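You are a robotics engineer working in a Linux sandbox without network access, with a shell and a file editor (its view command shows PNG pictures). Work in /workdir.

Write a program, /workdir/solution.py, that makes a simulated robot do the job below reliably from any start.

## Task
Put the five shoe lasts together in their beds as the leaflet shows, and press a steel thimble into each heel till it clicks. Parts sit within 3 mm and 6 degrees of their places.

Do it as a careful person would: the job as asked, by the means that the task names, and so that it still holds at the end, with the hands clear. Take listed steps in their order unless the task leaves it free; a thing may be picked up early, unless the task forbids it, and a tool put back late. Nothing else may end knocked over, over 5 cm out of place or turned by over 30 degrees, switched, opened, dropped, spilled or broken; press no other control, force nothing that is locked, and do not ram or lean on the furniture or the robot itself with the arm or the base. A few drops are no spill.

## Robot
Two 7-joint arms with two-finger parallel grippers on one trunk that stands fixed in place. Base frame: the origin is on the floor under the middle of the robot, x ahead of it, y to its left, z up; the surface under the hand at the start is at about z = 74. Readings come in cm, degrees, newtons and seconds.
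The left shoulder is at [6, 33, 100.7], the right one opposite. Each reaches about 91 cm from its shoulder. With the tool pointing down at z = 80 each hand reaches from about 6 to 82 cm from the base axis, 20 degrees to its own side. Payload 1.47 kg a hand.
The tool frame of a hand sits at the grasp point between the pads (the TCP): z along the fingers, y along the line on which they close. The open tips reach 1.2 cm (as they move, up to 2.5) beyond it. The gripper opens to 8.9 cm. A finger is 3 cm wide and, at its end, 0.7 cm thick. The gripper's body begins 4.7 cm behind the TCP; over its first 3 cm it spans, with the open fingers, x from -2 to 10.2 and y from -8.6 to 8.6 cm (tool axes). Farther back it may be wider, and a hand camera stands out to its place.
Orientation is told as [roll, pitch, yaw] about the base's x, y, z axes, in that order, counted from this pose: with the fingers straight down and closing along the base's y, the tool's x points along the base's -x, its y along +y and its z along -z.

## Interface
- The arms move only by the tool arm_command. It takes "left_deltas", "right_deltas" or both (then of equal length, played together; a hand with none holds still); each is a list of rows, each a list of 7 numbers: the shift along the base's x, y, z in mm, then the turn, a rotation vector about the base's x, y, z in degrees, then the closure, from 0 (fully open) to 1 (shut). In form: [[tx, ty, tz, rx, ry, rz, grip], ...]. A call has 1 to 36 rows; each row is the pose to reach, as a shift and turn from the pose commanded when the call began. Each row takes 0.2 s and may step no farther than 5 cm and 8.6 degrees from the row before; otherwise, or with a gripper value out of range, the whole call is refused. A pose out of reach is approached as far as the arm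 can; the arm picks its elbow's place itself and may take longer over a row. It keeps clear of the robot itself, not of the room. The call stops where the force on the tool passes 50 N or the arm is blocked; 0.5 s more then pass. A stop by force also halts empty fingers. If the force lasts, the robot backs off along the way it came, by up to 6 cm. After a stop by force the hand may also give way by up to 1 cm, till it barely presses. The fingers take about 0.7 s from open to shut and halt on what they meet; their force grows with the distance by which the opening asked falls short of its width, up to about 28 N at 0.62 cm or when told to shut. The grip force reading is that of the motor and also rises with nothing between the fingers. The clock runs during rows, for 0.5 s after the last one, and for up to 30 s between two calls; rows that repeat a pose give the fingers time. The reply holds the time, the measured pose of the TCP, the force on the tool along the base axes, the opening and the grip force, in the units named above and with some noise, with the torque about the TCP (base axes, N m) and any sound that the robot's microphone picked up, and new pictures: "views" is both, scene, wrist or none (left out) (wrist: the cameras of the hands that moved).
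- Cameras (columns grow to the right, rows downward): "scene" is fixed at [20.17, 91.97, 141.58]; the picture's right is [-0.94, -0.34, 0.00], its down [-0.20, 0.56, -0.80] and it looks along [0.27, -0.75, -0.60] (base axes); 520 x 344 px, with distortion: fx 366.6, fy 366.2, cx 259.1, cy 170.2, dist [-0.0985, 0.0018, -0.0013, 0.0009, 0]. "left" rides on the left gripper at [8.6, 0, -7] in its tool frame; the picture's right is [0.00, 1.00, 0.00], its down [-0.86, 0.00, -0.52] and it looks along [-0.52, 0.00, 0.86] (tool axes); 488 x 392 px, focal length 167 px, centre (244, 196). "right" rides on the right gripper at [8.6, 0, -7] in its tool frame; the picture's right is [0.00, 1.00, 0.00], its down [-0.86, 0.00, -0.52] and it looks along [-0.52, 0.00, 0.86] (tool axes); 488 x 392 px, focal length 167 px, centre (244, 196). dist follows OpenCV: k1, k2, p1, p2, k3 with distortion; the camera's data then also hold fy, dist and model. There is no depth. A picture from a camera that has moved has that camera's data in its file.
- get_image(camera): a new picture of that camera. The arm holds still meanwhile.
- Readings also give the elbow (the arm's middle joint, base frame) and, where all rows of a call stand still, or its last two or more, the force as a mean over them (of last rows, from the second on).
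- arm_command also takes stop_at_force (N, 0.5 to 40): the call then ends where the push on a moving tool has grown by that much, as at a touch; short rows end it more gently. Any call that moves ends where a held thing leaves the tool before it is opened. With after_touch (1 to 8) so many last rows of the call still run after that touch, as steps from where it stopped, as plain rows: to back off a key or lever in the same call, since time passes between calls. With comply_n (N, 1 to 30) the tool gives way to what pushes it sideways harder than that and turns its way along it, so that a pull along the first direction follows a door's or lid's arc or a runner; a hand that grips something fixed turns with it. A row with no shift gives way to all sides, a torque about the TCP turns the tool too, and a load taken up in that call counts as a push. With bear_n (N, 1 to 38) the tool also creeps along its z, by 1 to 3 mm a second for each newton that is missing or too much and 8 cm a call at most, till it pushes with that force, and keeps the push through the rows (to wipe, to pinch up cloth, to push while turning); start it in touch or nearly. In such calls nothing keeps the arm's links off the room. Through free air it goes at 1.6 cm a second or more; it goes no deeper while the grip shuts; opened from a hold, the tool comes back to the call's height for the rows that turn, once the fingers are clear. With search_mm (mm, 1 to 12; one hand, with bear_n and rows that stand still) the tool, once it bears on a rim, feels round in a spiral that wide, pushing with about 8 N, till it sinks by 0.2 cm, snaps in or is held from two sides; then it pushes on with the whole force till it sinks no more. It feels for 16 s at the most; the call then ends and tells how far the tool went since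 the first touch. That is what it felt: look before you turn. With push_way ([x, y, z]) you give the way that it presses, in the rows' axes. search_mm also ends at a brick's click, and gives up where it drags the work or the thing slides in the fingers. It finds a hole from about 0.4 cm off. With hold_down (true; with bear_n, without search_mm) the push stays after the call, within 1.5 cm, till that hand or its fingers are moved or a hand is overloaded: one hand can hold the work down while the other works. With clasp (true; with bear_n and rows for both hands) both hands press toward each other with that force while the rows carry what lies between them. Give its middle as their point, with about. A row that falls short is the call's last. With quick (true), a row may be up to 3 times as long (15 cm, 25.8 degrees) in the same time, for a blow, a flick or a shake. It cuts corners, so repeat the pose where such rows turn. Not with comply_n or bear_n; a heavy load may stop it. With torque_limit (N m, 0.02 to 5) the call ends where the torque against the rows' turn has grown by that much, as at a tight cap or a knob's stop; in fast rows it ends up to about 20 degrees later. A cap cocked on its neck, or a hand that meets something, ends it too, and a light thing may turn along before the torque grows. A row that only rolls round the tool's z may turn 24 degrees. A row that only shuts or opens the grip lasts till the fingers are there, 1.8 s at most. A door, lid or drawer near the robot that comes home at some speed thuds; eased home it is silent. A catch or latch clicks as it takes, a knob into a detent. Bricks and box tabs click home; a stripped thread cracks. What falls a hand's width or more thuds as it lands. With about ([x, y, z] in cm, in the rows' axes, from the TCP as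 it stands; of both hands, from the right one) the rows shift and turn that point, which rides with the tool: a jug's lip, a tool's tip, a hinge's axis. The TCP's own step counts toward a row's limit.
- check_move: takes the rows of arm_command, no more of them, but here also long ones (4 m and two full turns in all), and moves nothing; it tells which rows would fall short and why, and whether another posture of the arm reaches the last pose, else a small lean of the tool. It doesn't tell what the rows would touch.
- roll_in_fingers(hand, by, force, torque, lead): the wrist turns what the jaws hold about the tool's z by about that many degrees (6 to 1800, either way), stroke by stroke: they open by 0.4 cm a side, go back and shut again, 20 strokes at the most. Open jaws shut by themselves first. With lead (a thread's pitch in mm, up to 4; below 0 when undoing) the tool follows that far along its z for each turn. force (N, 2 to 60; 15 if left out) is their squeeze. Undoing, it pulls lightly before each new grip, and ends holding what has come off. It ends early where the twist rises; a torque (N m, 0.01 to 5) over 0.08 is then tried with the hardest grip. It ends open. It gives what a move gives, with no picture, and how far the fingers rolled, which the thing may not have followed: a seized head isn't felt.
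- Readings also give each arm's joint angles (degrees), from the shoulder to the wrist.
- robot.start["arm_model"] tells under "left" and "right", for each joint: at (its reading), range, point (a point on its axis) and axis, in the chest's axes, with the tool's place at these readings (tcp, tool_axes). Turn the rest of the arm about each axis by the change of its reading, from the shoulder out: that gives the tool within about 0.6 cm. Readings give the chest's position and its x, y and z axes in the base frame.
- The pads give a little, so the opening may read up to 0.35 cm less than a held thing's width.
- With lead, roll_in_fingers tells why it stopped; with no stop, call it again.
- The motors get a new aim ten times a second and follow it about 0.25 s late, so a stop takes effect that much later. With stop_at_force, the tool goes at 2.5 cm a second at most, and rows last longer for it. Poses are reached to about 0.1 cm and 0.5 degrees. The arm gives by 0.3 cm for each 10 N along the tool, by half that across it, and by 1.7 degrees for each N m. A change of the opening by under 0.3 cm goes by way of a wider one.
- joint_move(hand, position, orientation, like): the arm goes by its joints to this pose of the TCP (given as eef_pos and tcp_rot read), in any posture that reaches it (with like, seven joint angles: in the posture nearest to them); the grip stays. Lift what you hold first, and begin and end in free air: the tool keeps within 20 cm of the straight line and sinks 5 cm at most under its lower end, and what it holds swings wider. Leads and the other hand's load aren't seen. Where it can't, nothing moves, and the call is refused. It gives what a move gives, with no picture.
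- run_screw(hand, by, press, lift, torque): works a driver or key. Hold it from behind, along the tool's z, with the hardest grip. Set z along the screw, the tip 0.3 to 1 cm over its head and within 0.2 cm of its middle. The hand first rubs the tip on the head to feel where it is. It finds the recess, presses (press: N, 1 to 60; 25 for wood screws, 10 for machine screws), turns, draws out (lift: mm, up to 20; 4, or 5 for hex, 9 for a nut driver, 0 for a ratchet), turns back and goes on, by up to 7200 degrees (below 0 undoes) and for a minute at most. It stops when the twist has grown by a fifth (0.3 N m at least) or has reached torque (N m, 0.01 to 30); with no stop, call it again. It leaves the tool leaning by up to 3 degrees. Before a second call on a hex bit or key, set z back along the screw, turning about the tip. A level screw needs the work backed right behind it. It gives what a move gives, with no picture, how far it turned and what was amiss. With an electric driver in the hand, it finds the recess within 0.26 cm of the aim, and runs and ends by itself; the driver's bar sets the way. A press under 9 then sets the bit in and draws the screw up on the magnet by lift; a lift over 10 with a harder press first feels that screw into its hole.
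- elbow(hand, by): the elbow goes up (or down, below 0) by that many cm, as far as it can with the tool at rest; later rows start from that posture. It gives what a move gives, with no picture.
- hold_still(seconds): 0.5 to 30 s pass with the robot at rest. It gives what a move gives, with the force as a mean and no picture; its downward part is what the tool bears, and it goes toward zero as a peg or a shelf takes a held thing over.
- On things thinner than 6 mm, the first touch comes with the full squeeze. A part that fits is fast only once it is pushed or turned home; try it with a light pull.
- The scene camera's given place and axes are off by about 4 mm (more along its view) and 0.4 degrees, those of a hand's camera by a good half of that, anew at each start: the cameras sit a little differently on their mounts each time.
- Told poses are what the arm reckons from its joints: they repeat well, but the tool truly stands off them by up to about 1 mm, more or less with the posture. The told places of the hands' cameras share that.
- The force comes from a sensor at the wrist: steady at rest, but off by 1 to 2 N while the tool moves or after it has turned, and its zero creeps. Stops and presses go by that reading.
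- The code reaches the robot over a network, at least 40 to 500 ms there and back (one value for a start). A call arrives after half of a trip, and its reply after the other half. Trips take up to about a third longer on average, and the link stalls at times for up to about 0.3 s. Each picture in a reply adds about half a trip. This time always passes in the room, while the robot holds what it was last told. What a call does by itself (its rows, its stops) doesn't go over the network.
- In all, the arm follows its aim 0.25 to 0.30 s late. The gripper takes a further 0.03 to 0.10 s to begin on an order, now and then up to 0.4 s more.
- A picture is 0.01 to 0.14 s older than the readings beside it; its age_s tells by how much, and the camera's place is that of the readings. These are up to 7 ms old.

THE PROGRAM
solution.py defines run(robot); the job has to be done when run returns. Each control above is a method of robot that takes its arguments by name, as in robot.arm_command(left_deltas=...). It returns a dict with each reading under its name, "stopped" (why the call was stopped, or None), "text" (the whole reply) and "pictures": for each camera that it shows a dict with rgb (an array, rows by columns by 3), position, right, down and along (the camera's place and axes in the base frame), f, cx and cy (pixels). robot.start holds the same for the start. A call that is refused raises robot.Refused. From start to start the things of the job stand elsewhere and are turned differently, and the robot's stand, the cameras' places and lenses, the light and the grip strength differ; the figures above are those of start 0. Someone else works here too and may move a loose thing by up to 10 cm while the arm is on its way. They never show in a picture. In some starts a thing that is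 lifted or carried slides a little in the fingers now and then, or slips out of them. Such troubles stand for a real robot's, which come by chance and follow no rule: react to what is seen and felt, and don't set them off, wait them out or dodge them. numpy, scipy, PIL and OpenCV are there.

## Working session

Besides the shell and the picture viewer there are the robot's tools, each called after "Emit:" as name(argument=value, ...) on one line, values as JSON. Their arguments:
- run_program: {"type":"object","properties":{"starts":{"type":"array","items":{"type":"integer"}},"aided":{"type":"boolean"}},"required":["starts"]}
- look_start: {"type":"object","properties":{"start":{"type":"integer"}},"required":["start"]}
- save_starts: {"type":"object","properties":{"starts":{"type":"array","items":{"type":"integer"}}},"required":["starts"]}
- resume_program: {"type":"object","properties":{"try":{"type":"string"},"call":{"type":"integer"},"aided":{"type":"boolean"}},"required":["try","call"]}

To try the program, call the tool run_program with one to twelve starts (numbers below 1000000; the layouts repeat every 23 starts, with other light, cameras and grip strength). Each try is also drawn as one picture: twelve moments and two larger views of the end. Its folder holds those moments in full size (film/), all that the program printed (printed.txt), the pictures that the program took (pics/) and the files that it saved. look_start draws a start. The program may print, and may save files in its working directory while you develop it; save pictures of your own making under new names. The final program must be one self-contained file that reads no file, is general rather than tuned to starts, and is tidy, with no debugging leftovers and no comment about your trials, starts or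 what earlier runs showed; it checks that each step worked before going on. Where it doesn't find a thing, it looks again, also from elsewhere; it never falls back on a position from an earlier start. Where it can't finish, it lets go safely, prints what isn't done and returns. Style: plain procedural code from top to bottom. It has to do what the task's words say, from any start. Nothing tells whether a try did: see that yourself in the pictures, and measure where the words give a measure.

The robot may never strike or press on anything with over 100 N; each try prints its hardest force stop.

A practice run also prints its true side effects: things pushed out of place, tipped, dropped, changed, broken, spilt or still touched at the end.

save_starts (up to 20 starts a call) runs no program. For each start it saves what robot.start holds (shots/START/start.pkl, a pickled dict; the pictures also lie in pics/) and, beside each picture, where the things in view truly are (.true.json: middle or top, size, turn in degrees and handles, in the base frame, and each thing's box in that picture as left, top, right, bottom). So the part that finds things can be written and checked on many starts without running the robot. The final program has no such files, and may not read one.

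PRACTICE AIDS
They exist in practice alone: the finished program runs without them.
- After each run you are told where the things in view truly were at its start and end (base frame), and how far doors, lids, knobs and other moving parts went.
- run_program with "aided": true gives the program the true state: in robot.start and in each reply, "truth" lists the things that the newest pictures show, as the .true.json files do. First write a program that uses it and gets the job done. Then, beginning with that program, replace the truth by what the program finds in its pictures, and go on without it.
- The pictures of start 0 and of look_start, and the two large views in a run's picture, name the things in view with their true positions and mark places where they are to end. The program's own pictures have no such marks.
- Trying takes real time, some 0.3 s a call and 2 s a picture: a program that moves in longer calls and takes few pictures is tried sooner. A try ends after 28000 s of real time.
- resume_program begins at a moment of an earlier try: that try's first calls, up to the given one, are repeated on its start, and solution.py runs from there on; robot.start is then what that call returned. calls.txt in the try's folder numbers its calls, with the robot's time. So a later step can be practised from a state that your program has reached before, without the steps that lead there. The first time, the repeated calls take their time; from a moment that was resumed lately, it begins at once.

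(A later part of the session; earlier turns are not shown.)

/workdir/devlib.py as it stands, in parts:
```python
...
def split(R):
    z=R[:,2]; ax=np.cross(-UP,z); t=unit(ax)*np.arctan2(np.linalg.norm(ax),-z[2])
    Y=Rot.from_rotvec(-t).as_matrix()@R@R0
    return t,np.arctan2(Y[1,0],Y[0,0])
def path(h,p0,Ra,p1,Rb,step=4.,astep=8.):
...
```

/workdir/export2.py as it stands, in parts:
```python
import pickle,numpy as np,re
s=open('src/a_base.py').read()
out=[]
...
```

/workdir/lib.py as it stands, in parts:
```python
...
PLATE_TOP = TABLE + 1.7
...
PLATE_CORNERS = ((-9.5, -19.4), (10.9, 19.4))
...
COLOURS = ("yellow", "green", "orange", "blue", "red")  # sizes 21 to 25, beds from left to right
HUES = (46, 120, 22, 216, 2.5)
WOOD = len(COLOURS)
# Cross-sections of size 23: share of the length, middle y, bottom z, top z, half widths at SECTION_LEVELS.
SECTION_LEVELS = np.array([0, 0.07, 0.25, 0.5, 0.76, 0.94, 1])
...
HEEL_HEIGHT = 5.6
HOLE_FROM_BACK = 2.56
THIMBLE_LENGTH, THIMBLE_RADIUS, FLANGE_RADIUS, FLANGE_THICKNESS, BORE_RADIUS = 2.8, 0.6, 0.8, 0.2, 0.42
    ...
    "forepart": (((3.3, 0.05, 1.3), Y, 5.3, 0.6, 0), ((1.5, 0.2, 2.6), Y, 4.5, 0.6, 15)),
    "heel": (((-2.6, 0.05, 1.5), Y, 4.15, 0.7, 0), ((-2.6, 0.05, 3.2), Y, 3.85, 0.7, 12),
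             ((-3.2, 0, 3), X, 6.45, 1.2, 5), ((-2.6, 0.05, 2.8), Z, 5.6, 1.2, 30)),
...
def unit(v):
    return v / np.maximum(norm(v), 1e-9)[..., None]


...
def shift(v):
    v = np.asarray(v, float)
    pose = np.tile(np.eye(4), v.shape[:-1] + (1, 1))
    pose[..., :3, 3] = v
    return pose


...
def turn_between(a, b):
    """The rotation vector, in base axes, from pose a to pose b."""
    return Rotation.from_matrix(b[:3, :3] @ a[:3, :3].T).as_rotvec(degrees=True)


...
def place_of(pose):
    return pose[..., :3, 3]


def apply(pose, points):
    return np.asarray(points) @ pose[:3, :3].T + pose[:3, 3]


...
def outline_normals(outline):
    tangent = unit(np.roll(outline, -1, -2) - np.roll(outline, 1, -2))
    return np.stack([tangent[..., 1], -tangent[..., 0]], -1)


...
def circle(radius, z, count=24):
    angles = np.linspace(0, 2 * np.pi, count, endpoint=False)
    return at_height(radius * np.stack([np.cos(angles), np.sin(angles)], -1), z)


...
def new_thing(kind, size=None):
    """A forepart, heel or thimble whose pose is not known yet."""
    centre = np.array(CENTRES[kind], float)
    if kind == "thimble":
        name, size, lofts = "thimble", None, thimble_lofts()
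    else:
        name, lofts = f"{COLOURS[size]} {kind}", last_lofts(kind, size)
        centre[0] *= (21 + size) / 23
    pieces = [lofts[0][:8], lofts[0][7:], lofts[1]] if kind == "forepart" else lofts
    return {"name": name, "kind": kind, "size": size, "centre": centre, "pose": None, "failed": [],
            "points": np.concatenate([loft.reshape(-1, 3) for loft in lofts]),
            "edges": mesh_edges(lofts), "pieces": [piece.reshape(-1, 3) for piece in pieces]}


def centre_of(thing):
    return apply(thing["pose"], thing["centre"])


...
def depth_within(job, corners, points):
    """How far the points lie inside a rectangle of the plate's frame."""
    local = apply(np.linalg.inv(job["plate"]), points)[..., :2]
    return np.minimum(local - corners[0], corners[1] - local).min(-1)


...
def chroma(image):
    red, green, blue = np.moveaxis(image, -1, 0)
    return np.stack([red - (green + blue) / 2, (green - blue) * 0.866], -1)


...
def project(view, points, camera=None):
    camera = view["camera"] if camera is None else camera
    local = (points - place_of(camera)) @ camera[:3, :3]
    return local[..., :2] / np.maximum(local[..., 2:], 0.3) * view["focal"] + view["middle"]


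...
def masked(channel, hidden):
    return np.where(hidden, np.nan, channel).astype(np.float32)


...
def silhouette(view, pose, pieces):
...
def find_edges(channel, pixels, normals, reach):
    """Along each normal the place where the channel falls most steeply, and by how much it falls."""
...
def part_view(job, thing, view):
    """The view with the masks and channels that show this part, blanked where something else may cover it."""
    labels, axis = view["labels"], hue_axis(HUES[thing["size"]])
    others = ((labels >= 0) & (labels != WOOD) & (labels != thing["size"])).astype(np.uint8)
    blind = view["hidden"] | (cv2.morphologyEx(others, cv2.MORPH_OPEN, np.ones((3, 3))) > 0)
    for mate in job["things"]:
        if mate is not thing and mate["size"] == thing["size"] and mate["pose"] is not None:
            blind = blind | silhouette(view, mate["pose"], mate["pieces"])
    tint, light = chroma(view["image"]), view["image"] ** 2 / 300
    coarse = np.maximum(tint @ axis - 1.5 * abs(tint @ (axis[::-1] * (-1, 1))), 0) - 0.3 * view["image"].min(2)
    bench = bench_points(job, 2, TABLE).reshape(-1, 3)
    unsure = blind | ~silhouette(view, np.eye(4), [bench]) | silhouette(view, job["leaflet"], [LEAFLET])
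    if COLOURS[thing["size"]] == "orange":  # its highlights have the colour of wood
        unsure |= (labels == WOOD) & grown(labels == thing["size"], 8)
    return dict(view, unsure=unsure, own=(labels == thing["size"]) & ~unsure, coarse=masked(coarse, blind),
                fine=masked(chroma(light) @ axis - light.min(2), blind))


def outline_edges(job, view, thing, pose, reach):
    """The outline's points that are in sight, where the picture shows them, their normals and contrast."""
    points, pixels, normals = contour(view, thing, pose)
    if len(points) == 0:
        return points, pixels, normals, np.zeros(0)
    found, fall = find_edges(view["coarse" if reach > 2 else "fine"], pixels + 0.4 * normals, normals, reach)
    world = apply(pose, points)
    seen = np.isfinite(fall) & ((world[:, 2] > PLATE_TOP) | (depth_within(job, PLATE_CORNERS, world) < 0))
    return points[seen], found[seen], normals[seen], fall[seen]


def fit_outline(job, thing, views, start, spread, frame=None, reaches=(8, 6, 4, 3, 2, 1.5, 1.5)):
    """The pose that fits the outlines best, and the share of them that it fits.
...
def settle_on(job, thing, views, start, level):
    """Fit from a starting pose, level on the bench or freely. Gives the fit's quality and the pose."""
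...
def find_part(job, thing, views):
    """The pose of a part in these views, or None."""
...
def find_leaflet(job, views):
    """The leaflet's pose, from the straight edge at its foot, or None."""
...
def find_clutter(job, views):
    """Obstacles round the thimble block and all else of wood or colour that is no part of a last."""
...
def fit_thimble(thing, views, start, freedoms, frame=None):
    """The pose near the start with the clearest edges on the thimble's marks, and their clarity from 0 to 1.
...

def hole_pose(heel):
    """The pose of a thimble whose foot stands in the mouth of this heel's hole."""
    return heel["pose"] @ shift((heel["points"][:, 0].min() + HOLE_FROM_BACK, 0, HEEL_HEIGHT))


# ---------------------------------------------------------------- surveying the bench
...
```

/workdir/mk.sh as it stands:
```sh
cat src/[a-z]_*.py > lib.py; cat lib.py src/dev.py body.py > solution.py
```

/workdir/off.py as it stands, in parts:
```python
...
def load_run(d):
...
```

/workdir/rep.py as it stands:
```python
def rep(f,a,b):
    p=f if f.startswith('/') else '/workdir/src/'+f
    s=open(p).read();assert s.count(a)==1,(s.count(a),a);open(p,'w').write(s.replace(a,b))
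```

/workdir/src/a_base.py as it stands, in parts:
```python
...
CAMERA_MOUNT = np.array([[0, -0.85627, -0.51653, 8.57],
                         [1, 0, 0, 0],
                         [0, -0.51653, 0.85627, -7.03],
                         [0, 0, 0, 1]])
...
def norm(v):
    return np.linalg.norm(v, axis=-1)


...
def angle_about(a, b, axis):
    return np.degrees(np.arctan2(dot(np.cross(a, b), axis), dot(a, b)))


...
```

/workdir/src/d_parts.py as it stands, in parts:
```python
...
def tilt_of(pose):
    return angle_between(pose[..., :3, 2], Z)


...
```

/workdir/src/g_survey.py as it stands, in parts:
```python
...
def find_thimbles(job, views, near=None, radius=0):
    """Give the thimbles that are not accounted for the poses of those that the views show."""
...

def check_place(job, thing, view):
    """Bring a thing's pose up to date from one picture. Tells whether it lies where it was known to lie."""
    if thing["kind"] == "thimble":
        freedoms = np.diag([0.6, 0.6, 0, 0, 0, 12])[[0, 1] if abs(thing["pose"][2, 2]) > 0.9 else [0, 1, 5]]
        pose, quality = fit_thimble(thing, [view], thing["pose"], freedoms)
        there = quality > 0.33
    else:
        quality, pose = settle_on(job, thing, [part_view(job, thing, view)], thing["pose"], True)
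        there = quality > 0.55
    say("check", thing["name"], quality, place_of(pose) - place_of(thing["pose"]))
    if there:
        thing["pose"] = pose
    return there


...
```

View /workdir/v/a.png

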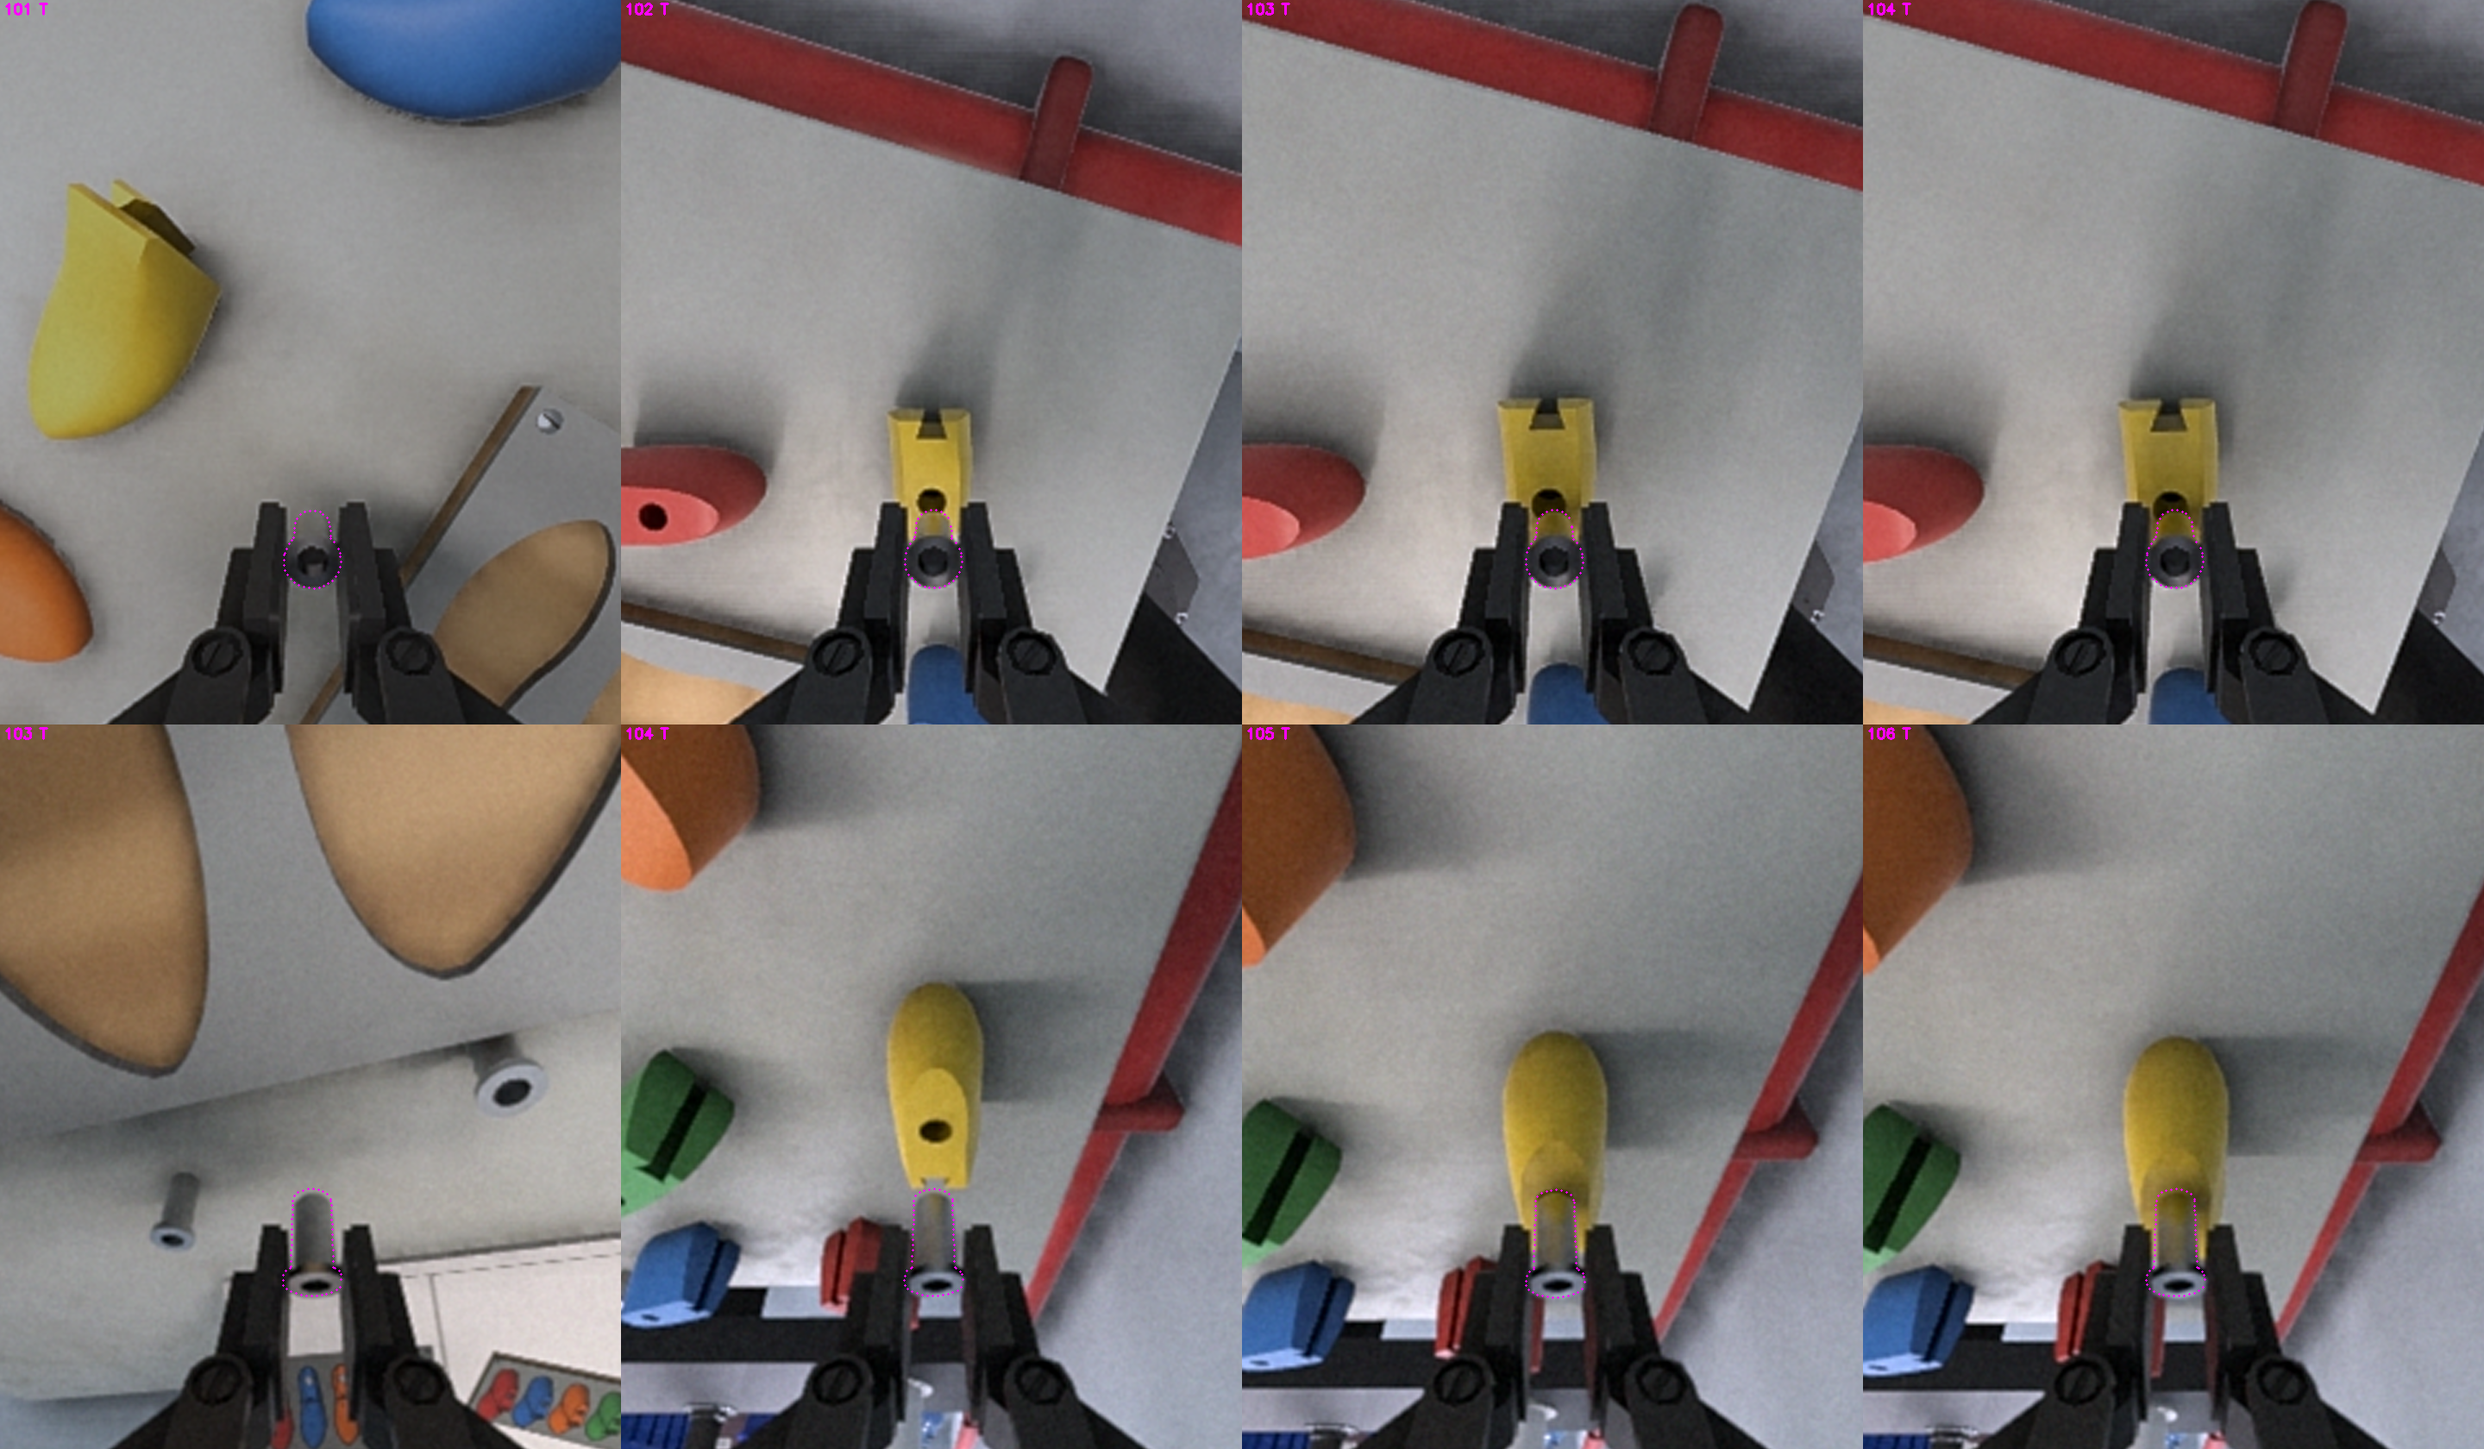

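```bash
cd /workdir && python - <<'EOF'
import sys;sys.path.insert(0,'/workdir')
from rep import rep
rep('a_base.py','HOLE_FROM_BACK = 2.56','HOLE_FROM_BACK = 2.58')
rep('a_base.py','(-2.6, 0.05, 1.5), Y, 4.15','(-2.6, 0.05, 1.5), Y, 4.35')
rep('a_base.py','''def centre_of(thing):''','''def hole_mouth(heel):
    return np.array([heel["points"][:, 0].min() + HOLE_FROM_BACK, 0, HEEL_HEIGHT])


def centre_of(thing):''')
rep('f_plan.py','''def hole_pose(heel):
    """The pose of a thimble whose foot stands in the mouth of this heel's hole."""
    return heel["pose"] @ shift((heel["points"][:, 0].min() + HOLE_FROM_BACK, 0, HEEL_HEIGHT))

''','')
rep('d_parts.py','''                fine=masked(chroma(light) @ axis - light.min(2), blind))''','''                fine=masked(chroma(light) @ axis - KMIN * light.min(2), blind), dark=masked(-light.max(2), blind))''')
rep('d_parts.py','''def outline_edges(''','''def hole_edges(view, heel, pose, reach):
    """Points round a heel's hole, where the picture shows them, their normals and contrast."""
    points = hole_mouth(heel) + circle(THIMBLE_RADIUS, 0)
    pixels = project(view, apply(pose, points))
    normals = -outline_normals(pixels)
    found, fall = find_edges(view["dark"], pixels, normals, reach)
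    return points, found, normals, fall


def outline_edges(''')
rep('d_parts.py','''    world = apply(pose, points)
    seen = np.isfinite(fall) & ((world[:, 2] > PLATE_TOP) | (depth_within(job, PLATE_CORNERS, world) < 0))
    return points[seen], found[seen], normals[seen], fall[seen]''','''    edges = [points, found, normals, fall]
    eye = apply(np.linalg.inv(pose), place_of(view["camera"]))
    if thing["kind"] == "heel" and not thing["plugged"] and unit(eye - hole_mouth(thing))[2] > 0.35:
        edges = [np.concatenate(pair) for pair in zip(edges, hole_edges(view, thing, pose, reach))]
    world = apply(pose, edges[0])
    seen = np.isfinite(edges[3]) & ((world[:, 2] > PLATE_TOP) | (depth_within(job, PLATE_CORNERS, world) < 0))
    return [values[seen] for values in edges]''')
rep('a_base.py','"pose": None, "failed": [],','"pose": None, "failed": [], "plugged": False,')
rep('a_base.py','WOOD = len(COLOURS)','WOOD = len(COLOURS)\nKMIN = 1')
EOF
cat > t7.py <<'EOF'
from off import *
import lib
D=[]
for d in ['009_start%d'%s for s in (10,13,17,7)]:
    job,V=load_run(d);job['leaflet']=job['plate']@shift((25,0,-1.2));D.append((d,job,V))
for k in (1,.6,.35):
  lib.KMIN=k;R={}
  for d,job,V in D:
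    for th in job['things'][:10]:
        A=[v for v in V if v['name']==th['name'] and v['tag'] in('A','A0')]
        BC=[v for v in V if v['name']==th['name'] and v['tag'] in('B','C')]
        if len(BC)<2 or abs(BC[0]['gap']-BC[1]['gap'])>.3: continue
        P,q0=fit_outline(job,th,[part_view(job,th,v) for v in A],A[0]['pose'],(.3,.3,.1,.2,.2,3))
        P1=settle_on(job,th,[part_view(job,th,A[0])],A[0]['pose'],True)[1]
        g0=np.linalg.inv(BC[0]['tool'])@P
        row=[q0,*place_of(np.linalg.inv(P)@P1)[:2]]
        for v,st in((A[-1],P),(BC[1],BC[1]['tool']@g0)):
            w=dict(v,hidden=v['palm'])
            pose,q=fit_outline(job,th,[part_view(job,th,w)],st,(.5,.1,.5,2,6,3),v['tool']@shift(1.5*Z))
            e=np.linalg.inv(st)@pose;row+=[q,*place_of(e),*turn_between(np.eye(4),e)]
        R.setdefault(th['kind']+'+-'[int(g0[0,0]<0)],[]).append(row)
        if k==1 and th['kind']=='heel' and g0[0,0]<0: print(d,th['name'],np.array(row))
  print(k)
  for n,r in R.items(): r=np.array(r);print('%-10s'%n,np.sqrt((r**2).mean(0)),r[:,[0,3,10]].min(0))
EOF
python t7.py
```

```text
009_start10 yellow heel [ 0.91  0.01  0.04  0.83  0.01 -0.03  0.05 -0.25 -0.26  0.32  0.74 -0.03  0.01  0.02 -0.79 -0.31 -0.24]
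009_start10 orange heel [ 0.97  0.02  0.02  0.97 -0.01 -0.01 -0.02  0.13  0.24 -0.09  0.91 -0.01  0.02 -0.05  0.33  0.4   0.04]
009_start10 red heel [ 0.94  0.01  0.03  0.96  0.01 -0.01 -0.05  0.01  0.31  0.03  0.86 -0.04 -0.17 -0.05 -0.2   0.54 -1.23]
009_start13 green heel [ 0.81  0.05 -0.03  0.89 -0.03  0.   -0.01 -0.11  0.11  0.26  0.69 -0.07 -0.12 -0.05  0.08  0.6  -1.6 ]
009_start13 blue heel [ 0.93 -0.03 -0.    0.86 -0.02 -0.01  0.13 -0.05 -1.02 -0.23  0.66 -0.05 -0.04  0.03  0.14  0.07 -0.37]
009_start17 yellow heel [ 0.89  0.02  0.02  0.92 -0.01  0.02 -0.06  0.32  0.54  0.18  0.88 -0.03 -0.05 -0.05  0.43  0.48 -0.48]
009_start17 orange heel [ 0.93 -0.01 -0.01  0.94 -0.04  0.01 -0.09 -0.05  0.98  0.1   0.84 -0.04 -0.05 -0.07 -0.29  1.37 -0.49]
009_start17 red heel [ 0.96  0.   -0.01  0.96 -0.03 -0.   -0.03  0.01  0.34 -0.05  0.85 -0.03 -0.    0.    0.07  0.25 -0.19]
009_start7 green heel [ 0.77 -0.02 -0.01  0.79 -0.04  0.05 -0.07  0.53  0.73  0.23  0.68  0.04 -0.11 -0.02  0.11  0.18 -0.04]
009_start7 blue heel [ 0.96 -0.01 -0.01  0.95 -0.03 -0.01  0.02  0.03 -0.03 -0.06  0.83 -0.04 -0.08 -0.01  0.09  0.21 -0.49]
1
forepart+  [0.96 0.03 0.01 0.97 0.04 0.02 0.05 0.18 1.18 0.12 0.82 0.05 0.04 0.06 0.52 0.85 0.38] [0.93 0.91 0.7 ]
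forepart-  [0.95 0.03 0.06 0.97 0.02 0.01 0.03 0.12 0.06 0.06 0.9  0.03 0.05 0.03 0.3  0.15 0.33] [0.85 0.89 0.66]
heel-      [0.91 0.02 0.02 0.91 0.03 0.02 0.06 0.22 0.56 0.18 0.8  0.04 0.08 0.04 0.33 0.56 0.71] [0.77 0.79 0.66]
heel+      [0.9  0.02 0.02 0.92 0.02 0.01 0.02 0.16 0.35 0.14 0.86 0.02 0.05 0.02 0.34 0.4  0.3 ] [0.73 0.82 0.67]
0.6
forepart+  [0.97 0.03 0.02 0.98 0.03 0.02 0.04 0.14 0.8  0.09 0.82 0.03 0.03 0.05 0.42 0.71 0.28] [0.96 0.93 0.71]
forepart-  [0.95 0.02 0.06 0.97 0.03 0.01 0.03 0.21 0.1  0.06 0.91 0.03 0.05 0.03 0.29 0.1  0.33] [0.84 0.89 0.65]
heel-      [0.92 0.02 0.02 0.92 0.03 0.02 0.06 0.24 0.54 0.19 0.86 0.04 0.09 0.04 0.34 0.55 0.88] [0.81 0.82 0.62]
heel+      [0.92 0.02 0.02 0.9  0.02 0.01 0.02 0.15 0.33 0.19 0.88 0.02 0.04 0.02 0.28 0.29 0.32] [0.79 0.72 0.65]
0.35
forepart+  [0.97 0.02 0.02 0.99 0.03 0.02 0.03 0.14 0.62 0.1  0.82 0.02 0.02 0.05 0.3  0.78 0.22] [0.96 0.96 0.7 ]
forepart-  [0.95 0.02 0.06 0.95 0.03 0.01 0.03 0.24 0.09 0.08 0.92 0.04 0.05 0.03 0.32 0.11 0.32] [0.84 0.82 0.75]
heel-      [0.93 0.02 0.02 0.91 0.04 0.02 0.05 0.22 0.51 0.2  0.87 0.05 0.1  0.04 0.33 0.61 0.88] [0.86 0.79 0.61]
heel+      [0.92 0.02 0.02 0.89 0.02 0.01 0.01 0.15 0.2  0.18 0.87 0.02 0.04 0.02 0.22 0.36 0.36] [0.84 0.74 0.63]
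```

```bash
cd /workdir && python - <<'EOF'
import sys;sys.path.insert(0,'/workdir')
from rep import rep
rep('a_base.py','\nKMIN = 1','')
rep('d_parts.py','KMIN','0.6')
EOF
cat > t8.py <<'EOF'
from off import *
for d in ['009_start%d'%s for s in (10,13,17,7)]:
    job,V=load_run(d);th=job['things'][10];k=0
    for v in V:
        if v['tag']=='hover': k=0;print()
        if v['tag']!='T': continue
        k+=1
        if k>3: continue
        w=dict(v,hidden=v['palm']);st=v['pose'];g=np.linalg.inv(v['tool'])@st
        fl=apply(g,2.7*Z);ray=unit(fl-place_of(CAMERA_MOUNT))
        fr=[np.r_[.5*np.cross(Y,ray),0,0,0],(0,0,0,0,12,0),(0,0,0,7,0,0)]
        t0=time.time();pose,q=fit_thimble(th,[w],st,fr,v['tool']@shift(fl));dt=time.time()-t0
        q0=fit_thimble(th,[w],st,[np.zeros(6)])[1]
        g1=np.linalg.inv(v['tool'])@pose
        T=[t for t in v['truth'] if 'steel' in t['name']];c=apply(pose,1.4*Z);t=min(T,key=lambda t:norm(c-t['centre']))
        Rt=v['tool'][:3,:3]
        print(d[9:],v['n'],'p%3.0f'%angle_about(-Z,g[:3,2],Y),'q %.2f %.2f'%(q0,q),'fl',fl,'dfl',apply(g1,2.7*Z)-fl,'dfoot',place_of(g1)-place_of(g),'tilt %.1f/%s'%(tilt_of(pose),t['tilt']),'err0',(apply(st,1.4*Z)-t['centre'])@Rt,'err',(c-t['centre'])@Rt)
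print(dt)
EOF
python t8.py
```

```text
10 87 p -0 q 0.62 0.63 fl [-0.02  0.04  1.38] dfl [-0.01 -0.   -0.01] dfoot [-0.07  0.04 -0.01] tilt 1.6/1 err0 [0.06 0.13 0.04] err [0.02 0.15 0.04]
10 88 p -0 q 0.64 0.69 fl [-0.02  0.04  1.38] dfl [-0. -0. -0.] dfoot [-0.08  0.1  -0.  ] tilt 2.9/2 err0 [0.05 0.14 0.04] err [0.01 0.19 0.04]
10 89 p -0 q 0.59 0.64 fl [-0.03  0.07  1.39] dfl [-0.01  0.   -0.01] dfoot [ 0.15 -0.02 -0.01] tilt 3.7/1 err0 [-0.03  0.14  0.07] err [0.04 0.14 0.06]

10 98 p-30 q 0.44 0.53 fl [-0.46  0.06  1.83] dfl [-0.02  0.   -0.02] dfoot [-0.32 -0.01 -0.22] tilt 7.7/2 err0 [0.06 0.13 0.05] err [-0.11  0.12 -0.07]
10 99 p-30 q 0.46 0.49 fl [-0.46  0.06  1.83] dfl [-0.03  0.   -0.03] dfoot [ 0.51 -0.05  0.2 ] tilt 12.8/2 err0 [0.15 0.09 0.01] err [0.38 0.07 0.09]
10 100 p-30 q 0.41 0.56 fl [-0.45  0.06  1.87] dfl [-0.06  0.   -0.06] dfoot [ 0.16 -0.09  0.05] tilt 5.5/1 err0 [0.09 0.14 0.06] err [0.14 0.1  0.05]

10 105 p  0 q 0.53 0.63 fl [-0.03  0.    1.32] dfl [ 0.05 -0.    0.05] dfoot [0.04 0.17 0.05] tilt 3.5/1 err0 [-0.1  -0.08  0.02] err [-0.06 -0.    0.07]
10 106 p  0 q 0.66 0.72 fl [-0.03  0.01  1.32] dfl [ 0.06 -0.    0.06] dfoot [-0.03 -0.29  0.04] tilt 6.5/1 err0 [-0.01  0.11 -0.01] err [ 0.01 -0.03  0.04]
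10 107 p  0 q 0.63 0.70 fl [-0.06  0.02  1.39] dfl [ 0.03 -0.    0.03] dfoot [ 0.07 -0.25  0.02] tilt 5.6/1 err0 [-0.03  0.05  0.07] err [ 0.02 -0.07  0.1 ]

10 116 p-20 q 0.22 0.24 fl [-0.02  0.07  1.84] dfl [0.04 0.   0.04] dfoot [ 0.37 -0.4   0.11] tilt 11.1/3 err0 [-0.06  0.09 -0.03] err [ 0.15 -0.11  0.05]
10 117 p-20 q 0.38 0.40 fl [-0.02  0.07  1.84] dfl [ 0.03 -0.    0.03] dfoot [ 0.03 -0.01  0.03] tilt 0.3/3 err0 [-0.08  0.02  0.02] err [-0.04  0.01  0.05]
10 118 p-20 q 0.28 0.30 fl [-0.03  0.1   1.83] dfl [ 0.08 -0.    0.08] dfoot [ 0.23 -0.32  0.11] tilt 7.8/3 err0 [-0.06  0.07 -0.06] err [ 0.09 -0.09  0.04]

10 127 p  0 q 0.55 0.57 fl [ 0.01 -0.02  1.33] dfl [0.02 0.   0.02] dfoot [-0.03 -0.01  0.02] tilt 0.9/0 err0 [ 0.   -0.03  0.04] err [ 0.   -0.03  0.06]
10 128 p  0 q 0.46 0.58 fl [ 0.01 -0.02  1.33] dfl [ 0.02 -0.    0.02] dfoot [ 0.   -0.15  0.01] tilt 3.3/0 err0 [-0.07  0.02  0.01] err [-0.06 -0.05  0.02]
10 129 p  0 q 0.43 0.47 fl [-0.01 -0.04  1.3 ] dfl [ 0.12 -0.    0.13] dfoot [0.81 0.4  0.  ] tilt 17.2/0 err0 [-0.12  0.11 -0.01] err [0.34 0.3  0.06]

13 101 p-20 q 0.42 0.45 fl [-0.08 -0.03  1.89] dfl [ 0.01 -0.    0.01] dfoot [-0.06 -0.22 -0.03] tilt 4.9/0 err0 [-0.05  0.04  0.05] err [-0.08 -0.06  0.04]
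13 102 p-20 q 0.58 0.57 fl [-0.07 -0.02  1.89] dfl [-0.01 -0.   -0.01] dfoot [-0.05 -0.03 -0.02] tilt 1.0/0 err0 [0.07 0.03 0.05] err [0.04 0.02 0.04]
13 103 p-20 q 0.54 0.53 fl [-0.06 -0.03  1.87] dfl [-0.01  0.   -0.01] dfoot [0.3  0.31 0.07] tilt 9.0/1 err0 [0.12 0.06 0.09] err [0.26 0.21 0.12]

13 114 p-10 q 0.61 0.63 fl [-0.07 -0.04  1.58] dfl [0. 0. 0.] dfoot [-0.08  0.06 -0.01] tilt 2.2/0 err0 [-0.03  0.01 -0.05] err [-0.07  0.04 -0.05]
13 115 p-10 q 0.56 0.58 fl [-0.07 -0.04  1.58] dfl [ 0.03 -0.    0.03] dfoot [ 0.02 -0.13  0.02] tilt 2.7/0 err0 [-0.04  0.05 -0.04] err [-0.02 -0.02 -0.02]
13 116 p-10 q 0.50 0.56 fl [-0.05 -0.    1.52] dfl [0.04 0.   0.04] dfoot [0.28 0.21 0.06] tilt 6.9/0 err0 [ 0.02  0.11 -0.06] err [ 0.17  0.2  -0.02]

13 127 p-21 q 0.46 0.53 fl [-0.1   0.01  2.06] dfl [-0.03  0.   -0.03] dfoot [ 0.    0.15 -0.02] tilt 3.4/3 err0 [ 0.01 -0.04 -0.01] err [ 0.    0.03 -0.04]
13 128 p-21 q 0.49 0.60 fl [-0.1   0.01  2.06] dfl [-0.05  0.   -0.05] dfoot [-0.04  0.04 -0.05] tilt 0.7/3 err0 [0.11 0.02 0.04] err [ 0.07  0.03 -0.  ]
13 129 p-21 q 0.47 0.58 fl [-0.13 -0.05  2.1 ] dfl [-0.05  0.   -0.05] dfoot [ 0.43 -0.06  0.08] tilt 10.7/3 err0 [0.11 0.   0.09] err [ 0.29 -0.03  0.1 ]

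13 140 p 10 q 0.63 0.73 fl [0.03 0.04 1.83] dfl [ 0.04 -0.    0.04] dfoot [-0.05 -0.08  0.05] tilt 2.5/0 err0 [ 0.11  0.07 -0.05] err [ 0.11  0.03 -0.01]
13 141 p 10 q 0.62 0.71 fl [0.03 0.04 1.83] dfl [0.03 0.   0.03] dfoot [-0.1  -0.09  0.05] tilt 3.7/0 err0 [-0.06 -0.01 -0.05] err [-0.09 -0.05 -0.01]
13 142 p 10 q 0.41 0.65 fl [-0.02  0.03  1.82] dfl [ 0.08 -0.    0.08] dfoot [ 0.2  -0.11  0.05] tilt 3.6/1 err0 [-0.1   0.01 -0.02] err [ 0.03 -0.04  0.04]

13 151 p  0 q 0.65 0.73 fl [ 0.02 -0.01  1.38] dfl [-0.04  0.   -0.04] dfoot [-0.1   0.15 -0.04] tilt 3.4/1 err0 [ 0.16 -0.06  0.03] err [ 0.09  0.01 -0.01]
13 152 p -0 q 0.67 0.69 fl [ 0.02 -0.01  1.38] dfl [ 0. -0. -0.] dfoot [-0.07 -0.01 -0.  ] tilt 1.3/1 err0 [0.05 0.11 0.01] err [0.01 0.11 0.01]
13 153 p -0 q 0.61 0.69 fl [0.04 0.03 1.39] dfl [-0.01 -0.   -0.01] dfoot [ 0.15 -0.24 -0.03] tilt 6.3/1 err0 [0.05 0.08 0.01] err [ 0.12 -0.04 -0.01]

17 103 p 20 q 0.52 0.64 fl [-0.02 -0.07  1.94] dfl [-0.06 -0.   -0.06] dfoot [-0.06 -0.04 -0.06] tilt 0.8/2 err0 [-0.02 -0.1   0.13] err [-0.08 -0.12  0.08]
17 104 p 20 q 0.53 0.58 fl [-0.02 -0.07  1.94] dfl [-0.03  0.   -0.02] dfoot [-0.02  0.01 -0.02] tilt 0.4/2 err0 [-0.01  0.12  0.1 ] err [-0.04  0.12  0.08]
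17 105 p 20 q 0.59 0.58 fl [-0.02 -0.05  1.89] dfl [-0.06  0.   -0.05] dfoot [ 0.3  -0.04 -0.21] tilt 8.4/2 err0 [-0.06  0.07  0.04] err [ 0.05  0.05 -0.09]

17 114 p-20 q 0.43 0.48 fl [ 0.02 -0.02  1.86] dfl [ 0.05 -0.    0.05] dfoot [-0.07 -0.3  -0.02] tilt 6.9/1 err0 [-0.08  0.01  0.02] err [-0.08 -0.13  0.03]
17 115 p-20 q 0.47 0.51 fl [ 0.02 -0.02  1.86] dfl [0.03 0.   0.03] dfoot [0.   0.03 0.02] tilt 1.0/0 err0 [-0.03 -0.09 -0.04] err [-0.02 -0.07 -0.02]
17 116 p-20 q 0.51 0.56 fl [ 0.04 -0.    1.86] dfl [0.03 0.   0.03] dfoot [ 0.18 -0.23  0.07] tilt 6.0/1 err0 [-0.01 -0.08 -0.  ] err [ 0.09 -0.19  0.05]

17 123 p -0 q 0.51 0.53 fl [0.07 0.01 1.38] dfl [-0.01  0.   -0.01] dfoot [-0.07 -0.1  -0.01] tilt 2.4/0 err0 [-0.01  0.06  0.  ] err [-0.05  0.01 -0.01]
17 124 p -0 q 0.36 0.67 fl [0.07 0.01 1.38] dfl [0.13 0.   0.14] dfoot [0.12 0.04 0.14] tilt 0.8/1 err0 [-0.15 -0.01 -0.27] err [-0.02  0.01 -0.14]
17 125 p -0 q 0.34 0.64 fl [0.09 0.   1.33] dfl [0.15 0.   0.15] dfoot [0.23 0.   0.15] tilt 1.8/1 err0 [-0.09  0.06 -0.33] err [ 0.1   0.06 -0.18]

17 136 p  0 q 0.64 0.66 fl [0.02 0.02 1.41] dfl [-0.01  0.   -0.01] dfoot [-0.09 -0.04 -0.01] tilt 1.9/1 err0 [ 0.01 -0.01  0.03] err [-0.03 -0.03  0.02]
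17 137 p  0 q 0.60 0.62 fl [0.02 0.02 1.41] dfl [ 0.01 -0.    0.01] dfoot [-0.03 -0.23 -0.  ] tilt 5.0/1 err0 [-0.05  0.05 -0.01] err [-0.06 -0.06 -0.01]
17 138 p  0 q 0.54 0.66 fl [0.01 0.05 1.37] dfl [ 0.02 -0.    0.02] dfoot [ 0.25 -0.3  -0.  ] tilt 8.0/1 err0 [-0.06  0.13  0.01] err [ 0.07 -0.02  0.02]

17 147 p 20 q 0.73 0.74 fl [ 0.05 -0.02  2.05] dfl [ 0. -0.  0.] dfoot [-0.05  0.09  0.02] tilt 2.1/0 err0 [-0.04 -0.11  0.04] err [-0.06 -0.07  0.05]
17 148 p 20 q 0.61 0.63 fl [ 0.05 -0.01  2.05] dfl [ 0.04 -0.    0.03] dfoot [-0.04  0.08  0.06] tilt 2.5/0 err0 [-0.06  0.03 -0.04] err [-0.06  0.07  0.01]
17 149 p 20 q 0.61 0.67 fl [ 0.06 -0.04  2.04] dfl [0.04 0.   0.04] dfoot [ 0.04 -0.05  0.04] tilt 1.4/0 err0 [-0.07  0.   -0.01] err [-0.02 -0.02  0.03]

7 103 p-10 q 0.36 0.42 fl [0.08 0.04 1.55] dfl [ 0. -0.  0.] dfoot [ 0.01  0.23 -0.01] tilt 4.9/0 err0 [ 0.06  0.01 -0.06] err [ 0.06  0.12 -0.07]
7 104 p-10 q 0.52 0.53 fl [0.08 0.04 1.55] dfl [ 0.01 -0.    0.01] dfoot [ 0.09 -0.04  0.02] tilt 2.0/0 err0 [ 0.07 -0.01 -0.04] err [ 0.11 -0.03 -0.03]
7 105 p-10 q 0.43 0.48 fl [0.1  0.02 1.6 ] dfl [-0.02  0.   -0.02] dfoot [ 0.14 -0.28 -0.01] tilt 6.6/0 err0 [ 0.05 -0.05  0.02] err [ 0.11 -0.18  0.01]

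7 114 p  0 q 0.60 0.64 fl [0.01 0.03 1.35] dfl [ 0.02 -0.    0.02] dfoot [-0.06 -0.07  0.02] tilt 2.1/0 err0 [ 0.01  0.01 -0.05] err [-0.01 -0.02 -0.04]
7 115 p  0 q 0.75 0.79 fl [0.01 0.04 1.35] dfl [0. 0. 0.] dfoot [-0.07 -0.04 -0.  ] tilt 1.5/1 err0 [-0.05 -0.03 -0.06] err [-0.08 -0.04 -0.06]
7 116 p  0 q 0.66 0.74 fl [-0.03  0.03  1.46] dfl [-0.04 -0.   -0.04] dfoot [-0.04 -0.16 -0.05] tilt 3.3/0 err0 [-0.05 -0.03  0.03] err [-0.09 -0.1  -0.01]

7 125 p-10 q 0.40 0.46 fl [-0.06  0.01  1.64] dfl [-0.03  0.   -0.03] dfoot [ 0.03 -0.2  -0.03] tilt 4.5/0 err0 [0.01 0.03 0.03] err [ 0.01 -0.06 -0.  ]
7 126 p-10 q 0.48 0.50 fl [-0.06  0.01  1.64] dfl [-0.03  0.   -0.03] dfoot [-0.03 -0.09 -0.03] tilt 2.0/1 err0 [-0.04 -0.02 -0.02] err [-0.07 -0.06 -0.04]
7 127 p-10 q 0.48 0.54 fl [ 0.01 -0.    1.54] dfl [-0. -0. -0.] dfoot [-0.09 -0.25 -0.03] tilt 5.9/1 err0 [ 0.   -0.01 -0.09] err [-0.04 -0.13 -0.1 ]

7 132 p 10 q 0.47 0.59 fl [ 0.02 -0.04  1.64] dfl [-0.06  0.   -0.06] dfoot [-0.12  0.07 -0.05] tilt 1.9/1 err0 [ 0.05 -0.03  0.09] err [-0.03  0.01  0.03]
7 133 p 10 q 0.45 0.56 fl [ 0.02 -0.04  1.64] dfl [-0.05  0.   -0.05] dfoot [-0.16 -0.08 -0.03] tilt 2.9/1 err0 [ 0.05 -0.01  0.08] err [-0.05 -0.05  0.03]
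7 134 p 10 q 0.53 0.59 fl [ 0.03 -0.03  1.63] dfl [-0.05  0.   -0.05] dfoot [ 0.05 -0.06 -0.07] tilt 2.5/1 err0 [0.01 0.   0.05] err [ 0.01 -0.03 -0.01]

7 141 p -0 q 0.59 0.65 fl [ 0.06 -0.01  1.44] dfl [-0.01 -0.   -0.01] dfoot [-0.12 -0.16 -0.01] tilt 4.2/1 err0 [ 0.1   0.06 -0.  ] err [ 0.04 -0.02 -0.01]
7 142 p -0 q 0.60 0.63 fl [ 0.06 -0.01  1.44] dfl [-0.04  0.   -0.04] dfoot [ 0.02 -0.04 -0.04] tilt 1.7/1 err0 [ 0.04 -0.08  0.02] err [ 0.03 -0.1  -0.02]
7 143 p -0 q 0.50 0.68 fl [ 0.13 -0.    1.46] dfl [-0.1  0.  -0.1] dfoot [-0.21 -0.05 -0.1 ] tilt 2.6/1 err0 [ 0.1  -0.    0.01] err [-0.05 -0.03 -0.09]
0.04481244087219238
```

```bash
cd /workdir && python - <<'EOF'
import sys;sys.path.insert(0,'/workdir')
from rep import rep
rep('a_base.py','''    return {"name": name, "kind": kind, "size": size, "centre": centre, "pose": None, "failed": [], "plugged": False,
''','''    return {"name": name, "kind": kind, "size": size, "centre": centre, "pose": None, "last_seen": None,
            "failed": [], "tries": 0, "seated": False, "plugged": False,
''')
s=open('src/g_survey.py').read()
a=s.index('def check_place(')
s=s[:a]+'''# ---------------------------------------------------------------- keeping track of things

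def loose_things(job):
    return [thing for thing in job["things"] if not thing["seated"]]


def lose(thing):
    if thing["pose"] is not None:
        thing["last_seen"] = centre_of(thing)
    thing["pose"], thing["seated"] = None, False


def presence(job, thing, view):
    """How clearly the picture shows a thing where it is known to lie: 1 or near it, 0, or NaN if out of sight."""
    shape = silhouette(view, thing["pose"], thing["pieces"])
    if thing["kind"] != "thimble":
        view = part_view(job, thing, view)
        sure = shape & ~view["unsure"]
        return view["own"][sure].mean() if sure.sum() > max(300, shape.sum() / 2) else np.nan
    covered = view["hidden"] | np.pad(np.zeros(np.subtract(shape.shape, 8), bool), 4, constant_values=True)
    for part in job["things"]:
        if part["kind"] != "thimble" and part["pose"] is not None:
            covered |= silhouette(view, part["pose"], part["pieces"])
    if not shape.any() or covered[shape].any() or norm(centre_of(thing) - place_of(view["camera"])) > 30:
        return np.nan
    return min(fit_thimble(thing, [view], thing["pose"], np.diag([0.3, 0.3, 0, 0, 0, 0])[:2])[1] / 0.35, 1)


'''+s[a:]
open('src/g_survey.py','w').write(s)
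EOF
cat > t8.py <<'EOF'
from off import *
R={}
rng=np.random.default_rng(0)
for d in ['009_start%d'%s for s in (10,13,17,7)]:
    job,V=load_run(d);S=[v for v in V if v['tag']=='sweep'][2:24]
    job['leaflet']=find_leaflet(job,S)
    for th in job['things'][:10]: th['pose']=find_part(job,th,S)
    job['clutter']=find_clutter(job,S);find_thimbles(job,S)
    for v in V[24:100:2]:
        if v['tag']!='A': continue
        for th in job['things']:
            if th['pose'] is None or norm((centre_of(th)-place_of(v['tool']))[:2])>22: continue
            p=presence(job,th,v);k=th['name'].split()[0]
            if np.isfinite(p): R.setdefault(k,[]).append(p)
            if p<.75: print(d,v['n'],th['name'],p)
            a=rng.uniform(0,6.3);P=th['pose'];th['pose']=shift((3*np.cos(a),3*np.sin(a),0))@P
            p=presence(job,th,v);th['pose']=P
            if np.isfinite(p): R.setdefault(k+' off',[]).append(p)
for k in sorted(R): print(k,len(R[k]),np.percentile(R[k],[0,5,25,50,75,95,100]))
EOF
python t8.py
```

```text
009_start13 40 yellow forepart 0.44642478251644385
009_start13 42 yellow forepart 0.5653409090909091
009_start13 94 orange heel 0.7467962881131242
009_start17 66 orange heel 0.7316017316017316
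blue 38 [0.82 0.9  0.93 0.94 0.95 0.96 0.96]
blue off 38 [0.   0.27 0.37 0.46 0.58 0.67 0.7 ]
green 42 [0.87 0.88 0.92 0.94 0.95 0.97 0.97]
green off 42 [0.15 0.24 0.37 0.46 0.57 0.76 0.91]
orange 37 [0.73 0.78 0.85 0.89 0.91 0.95 0.97]
orange off 36 [0.   0.17 0.28 0.4  0.54 0.84 0.99]
red 45 [0.78 0.86 0.89 0.91 0.93 0.95 0.97]
red off 44 [0.2  0.29 0.4  0.51 0.62 0.82 0.9 ]
thimble 36 [1. 1. 1. 1. 1. 1. 1.]
thimble off 42 [0.15 0.22 0.3  0.42 0.5  0.73 0.84]
yellow 41 [0.45 0.79 0.89 0.91 0.93 0.95 0.97]
yellow off 40 [0.12 0.14 0.27 0.37 0.52 0.67 0.7 ]
```

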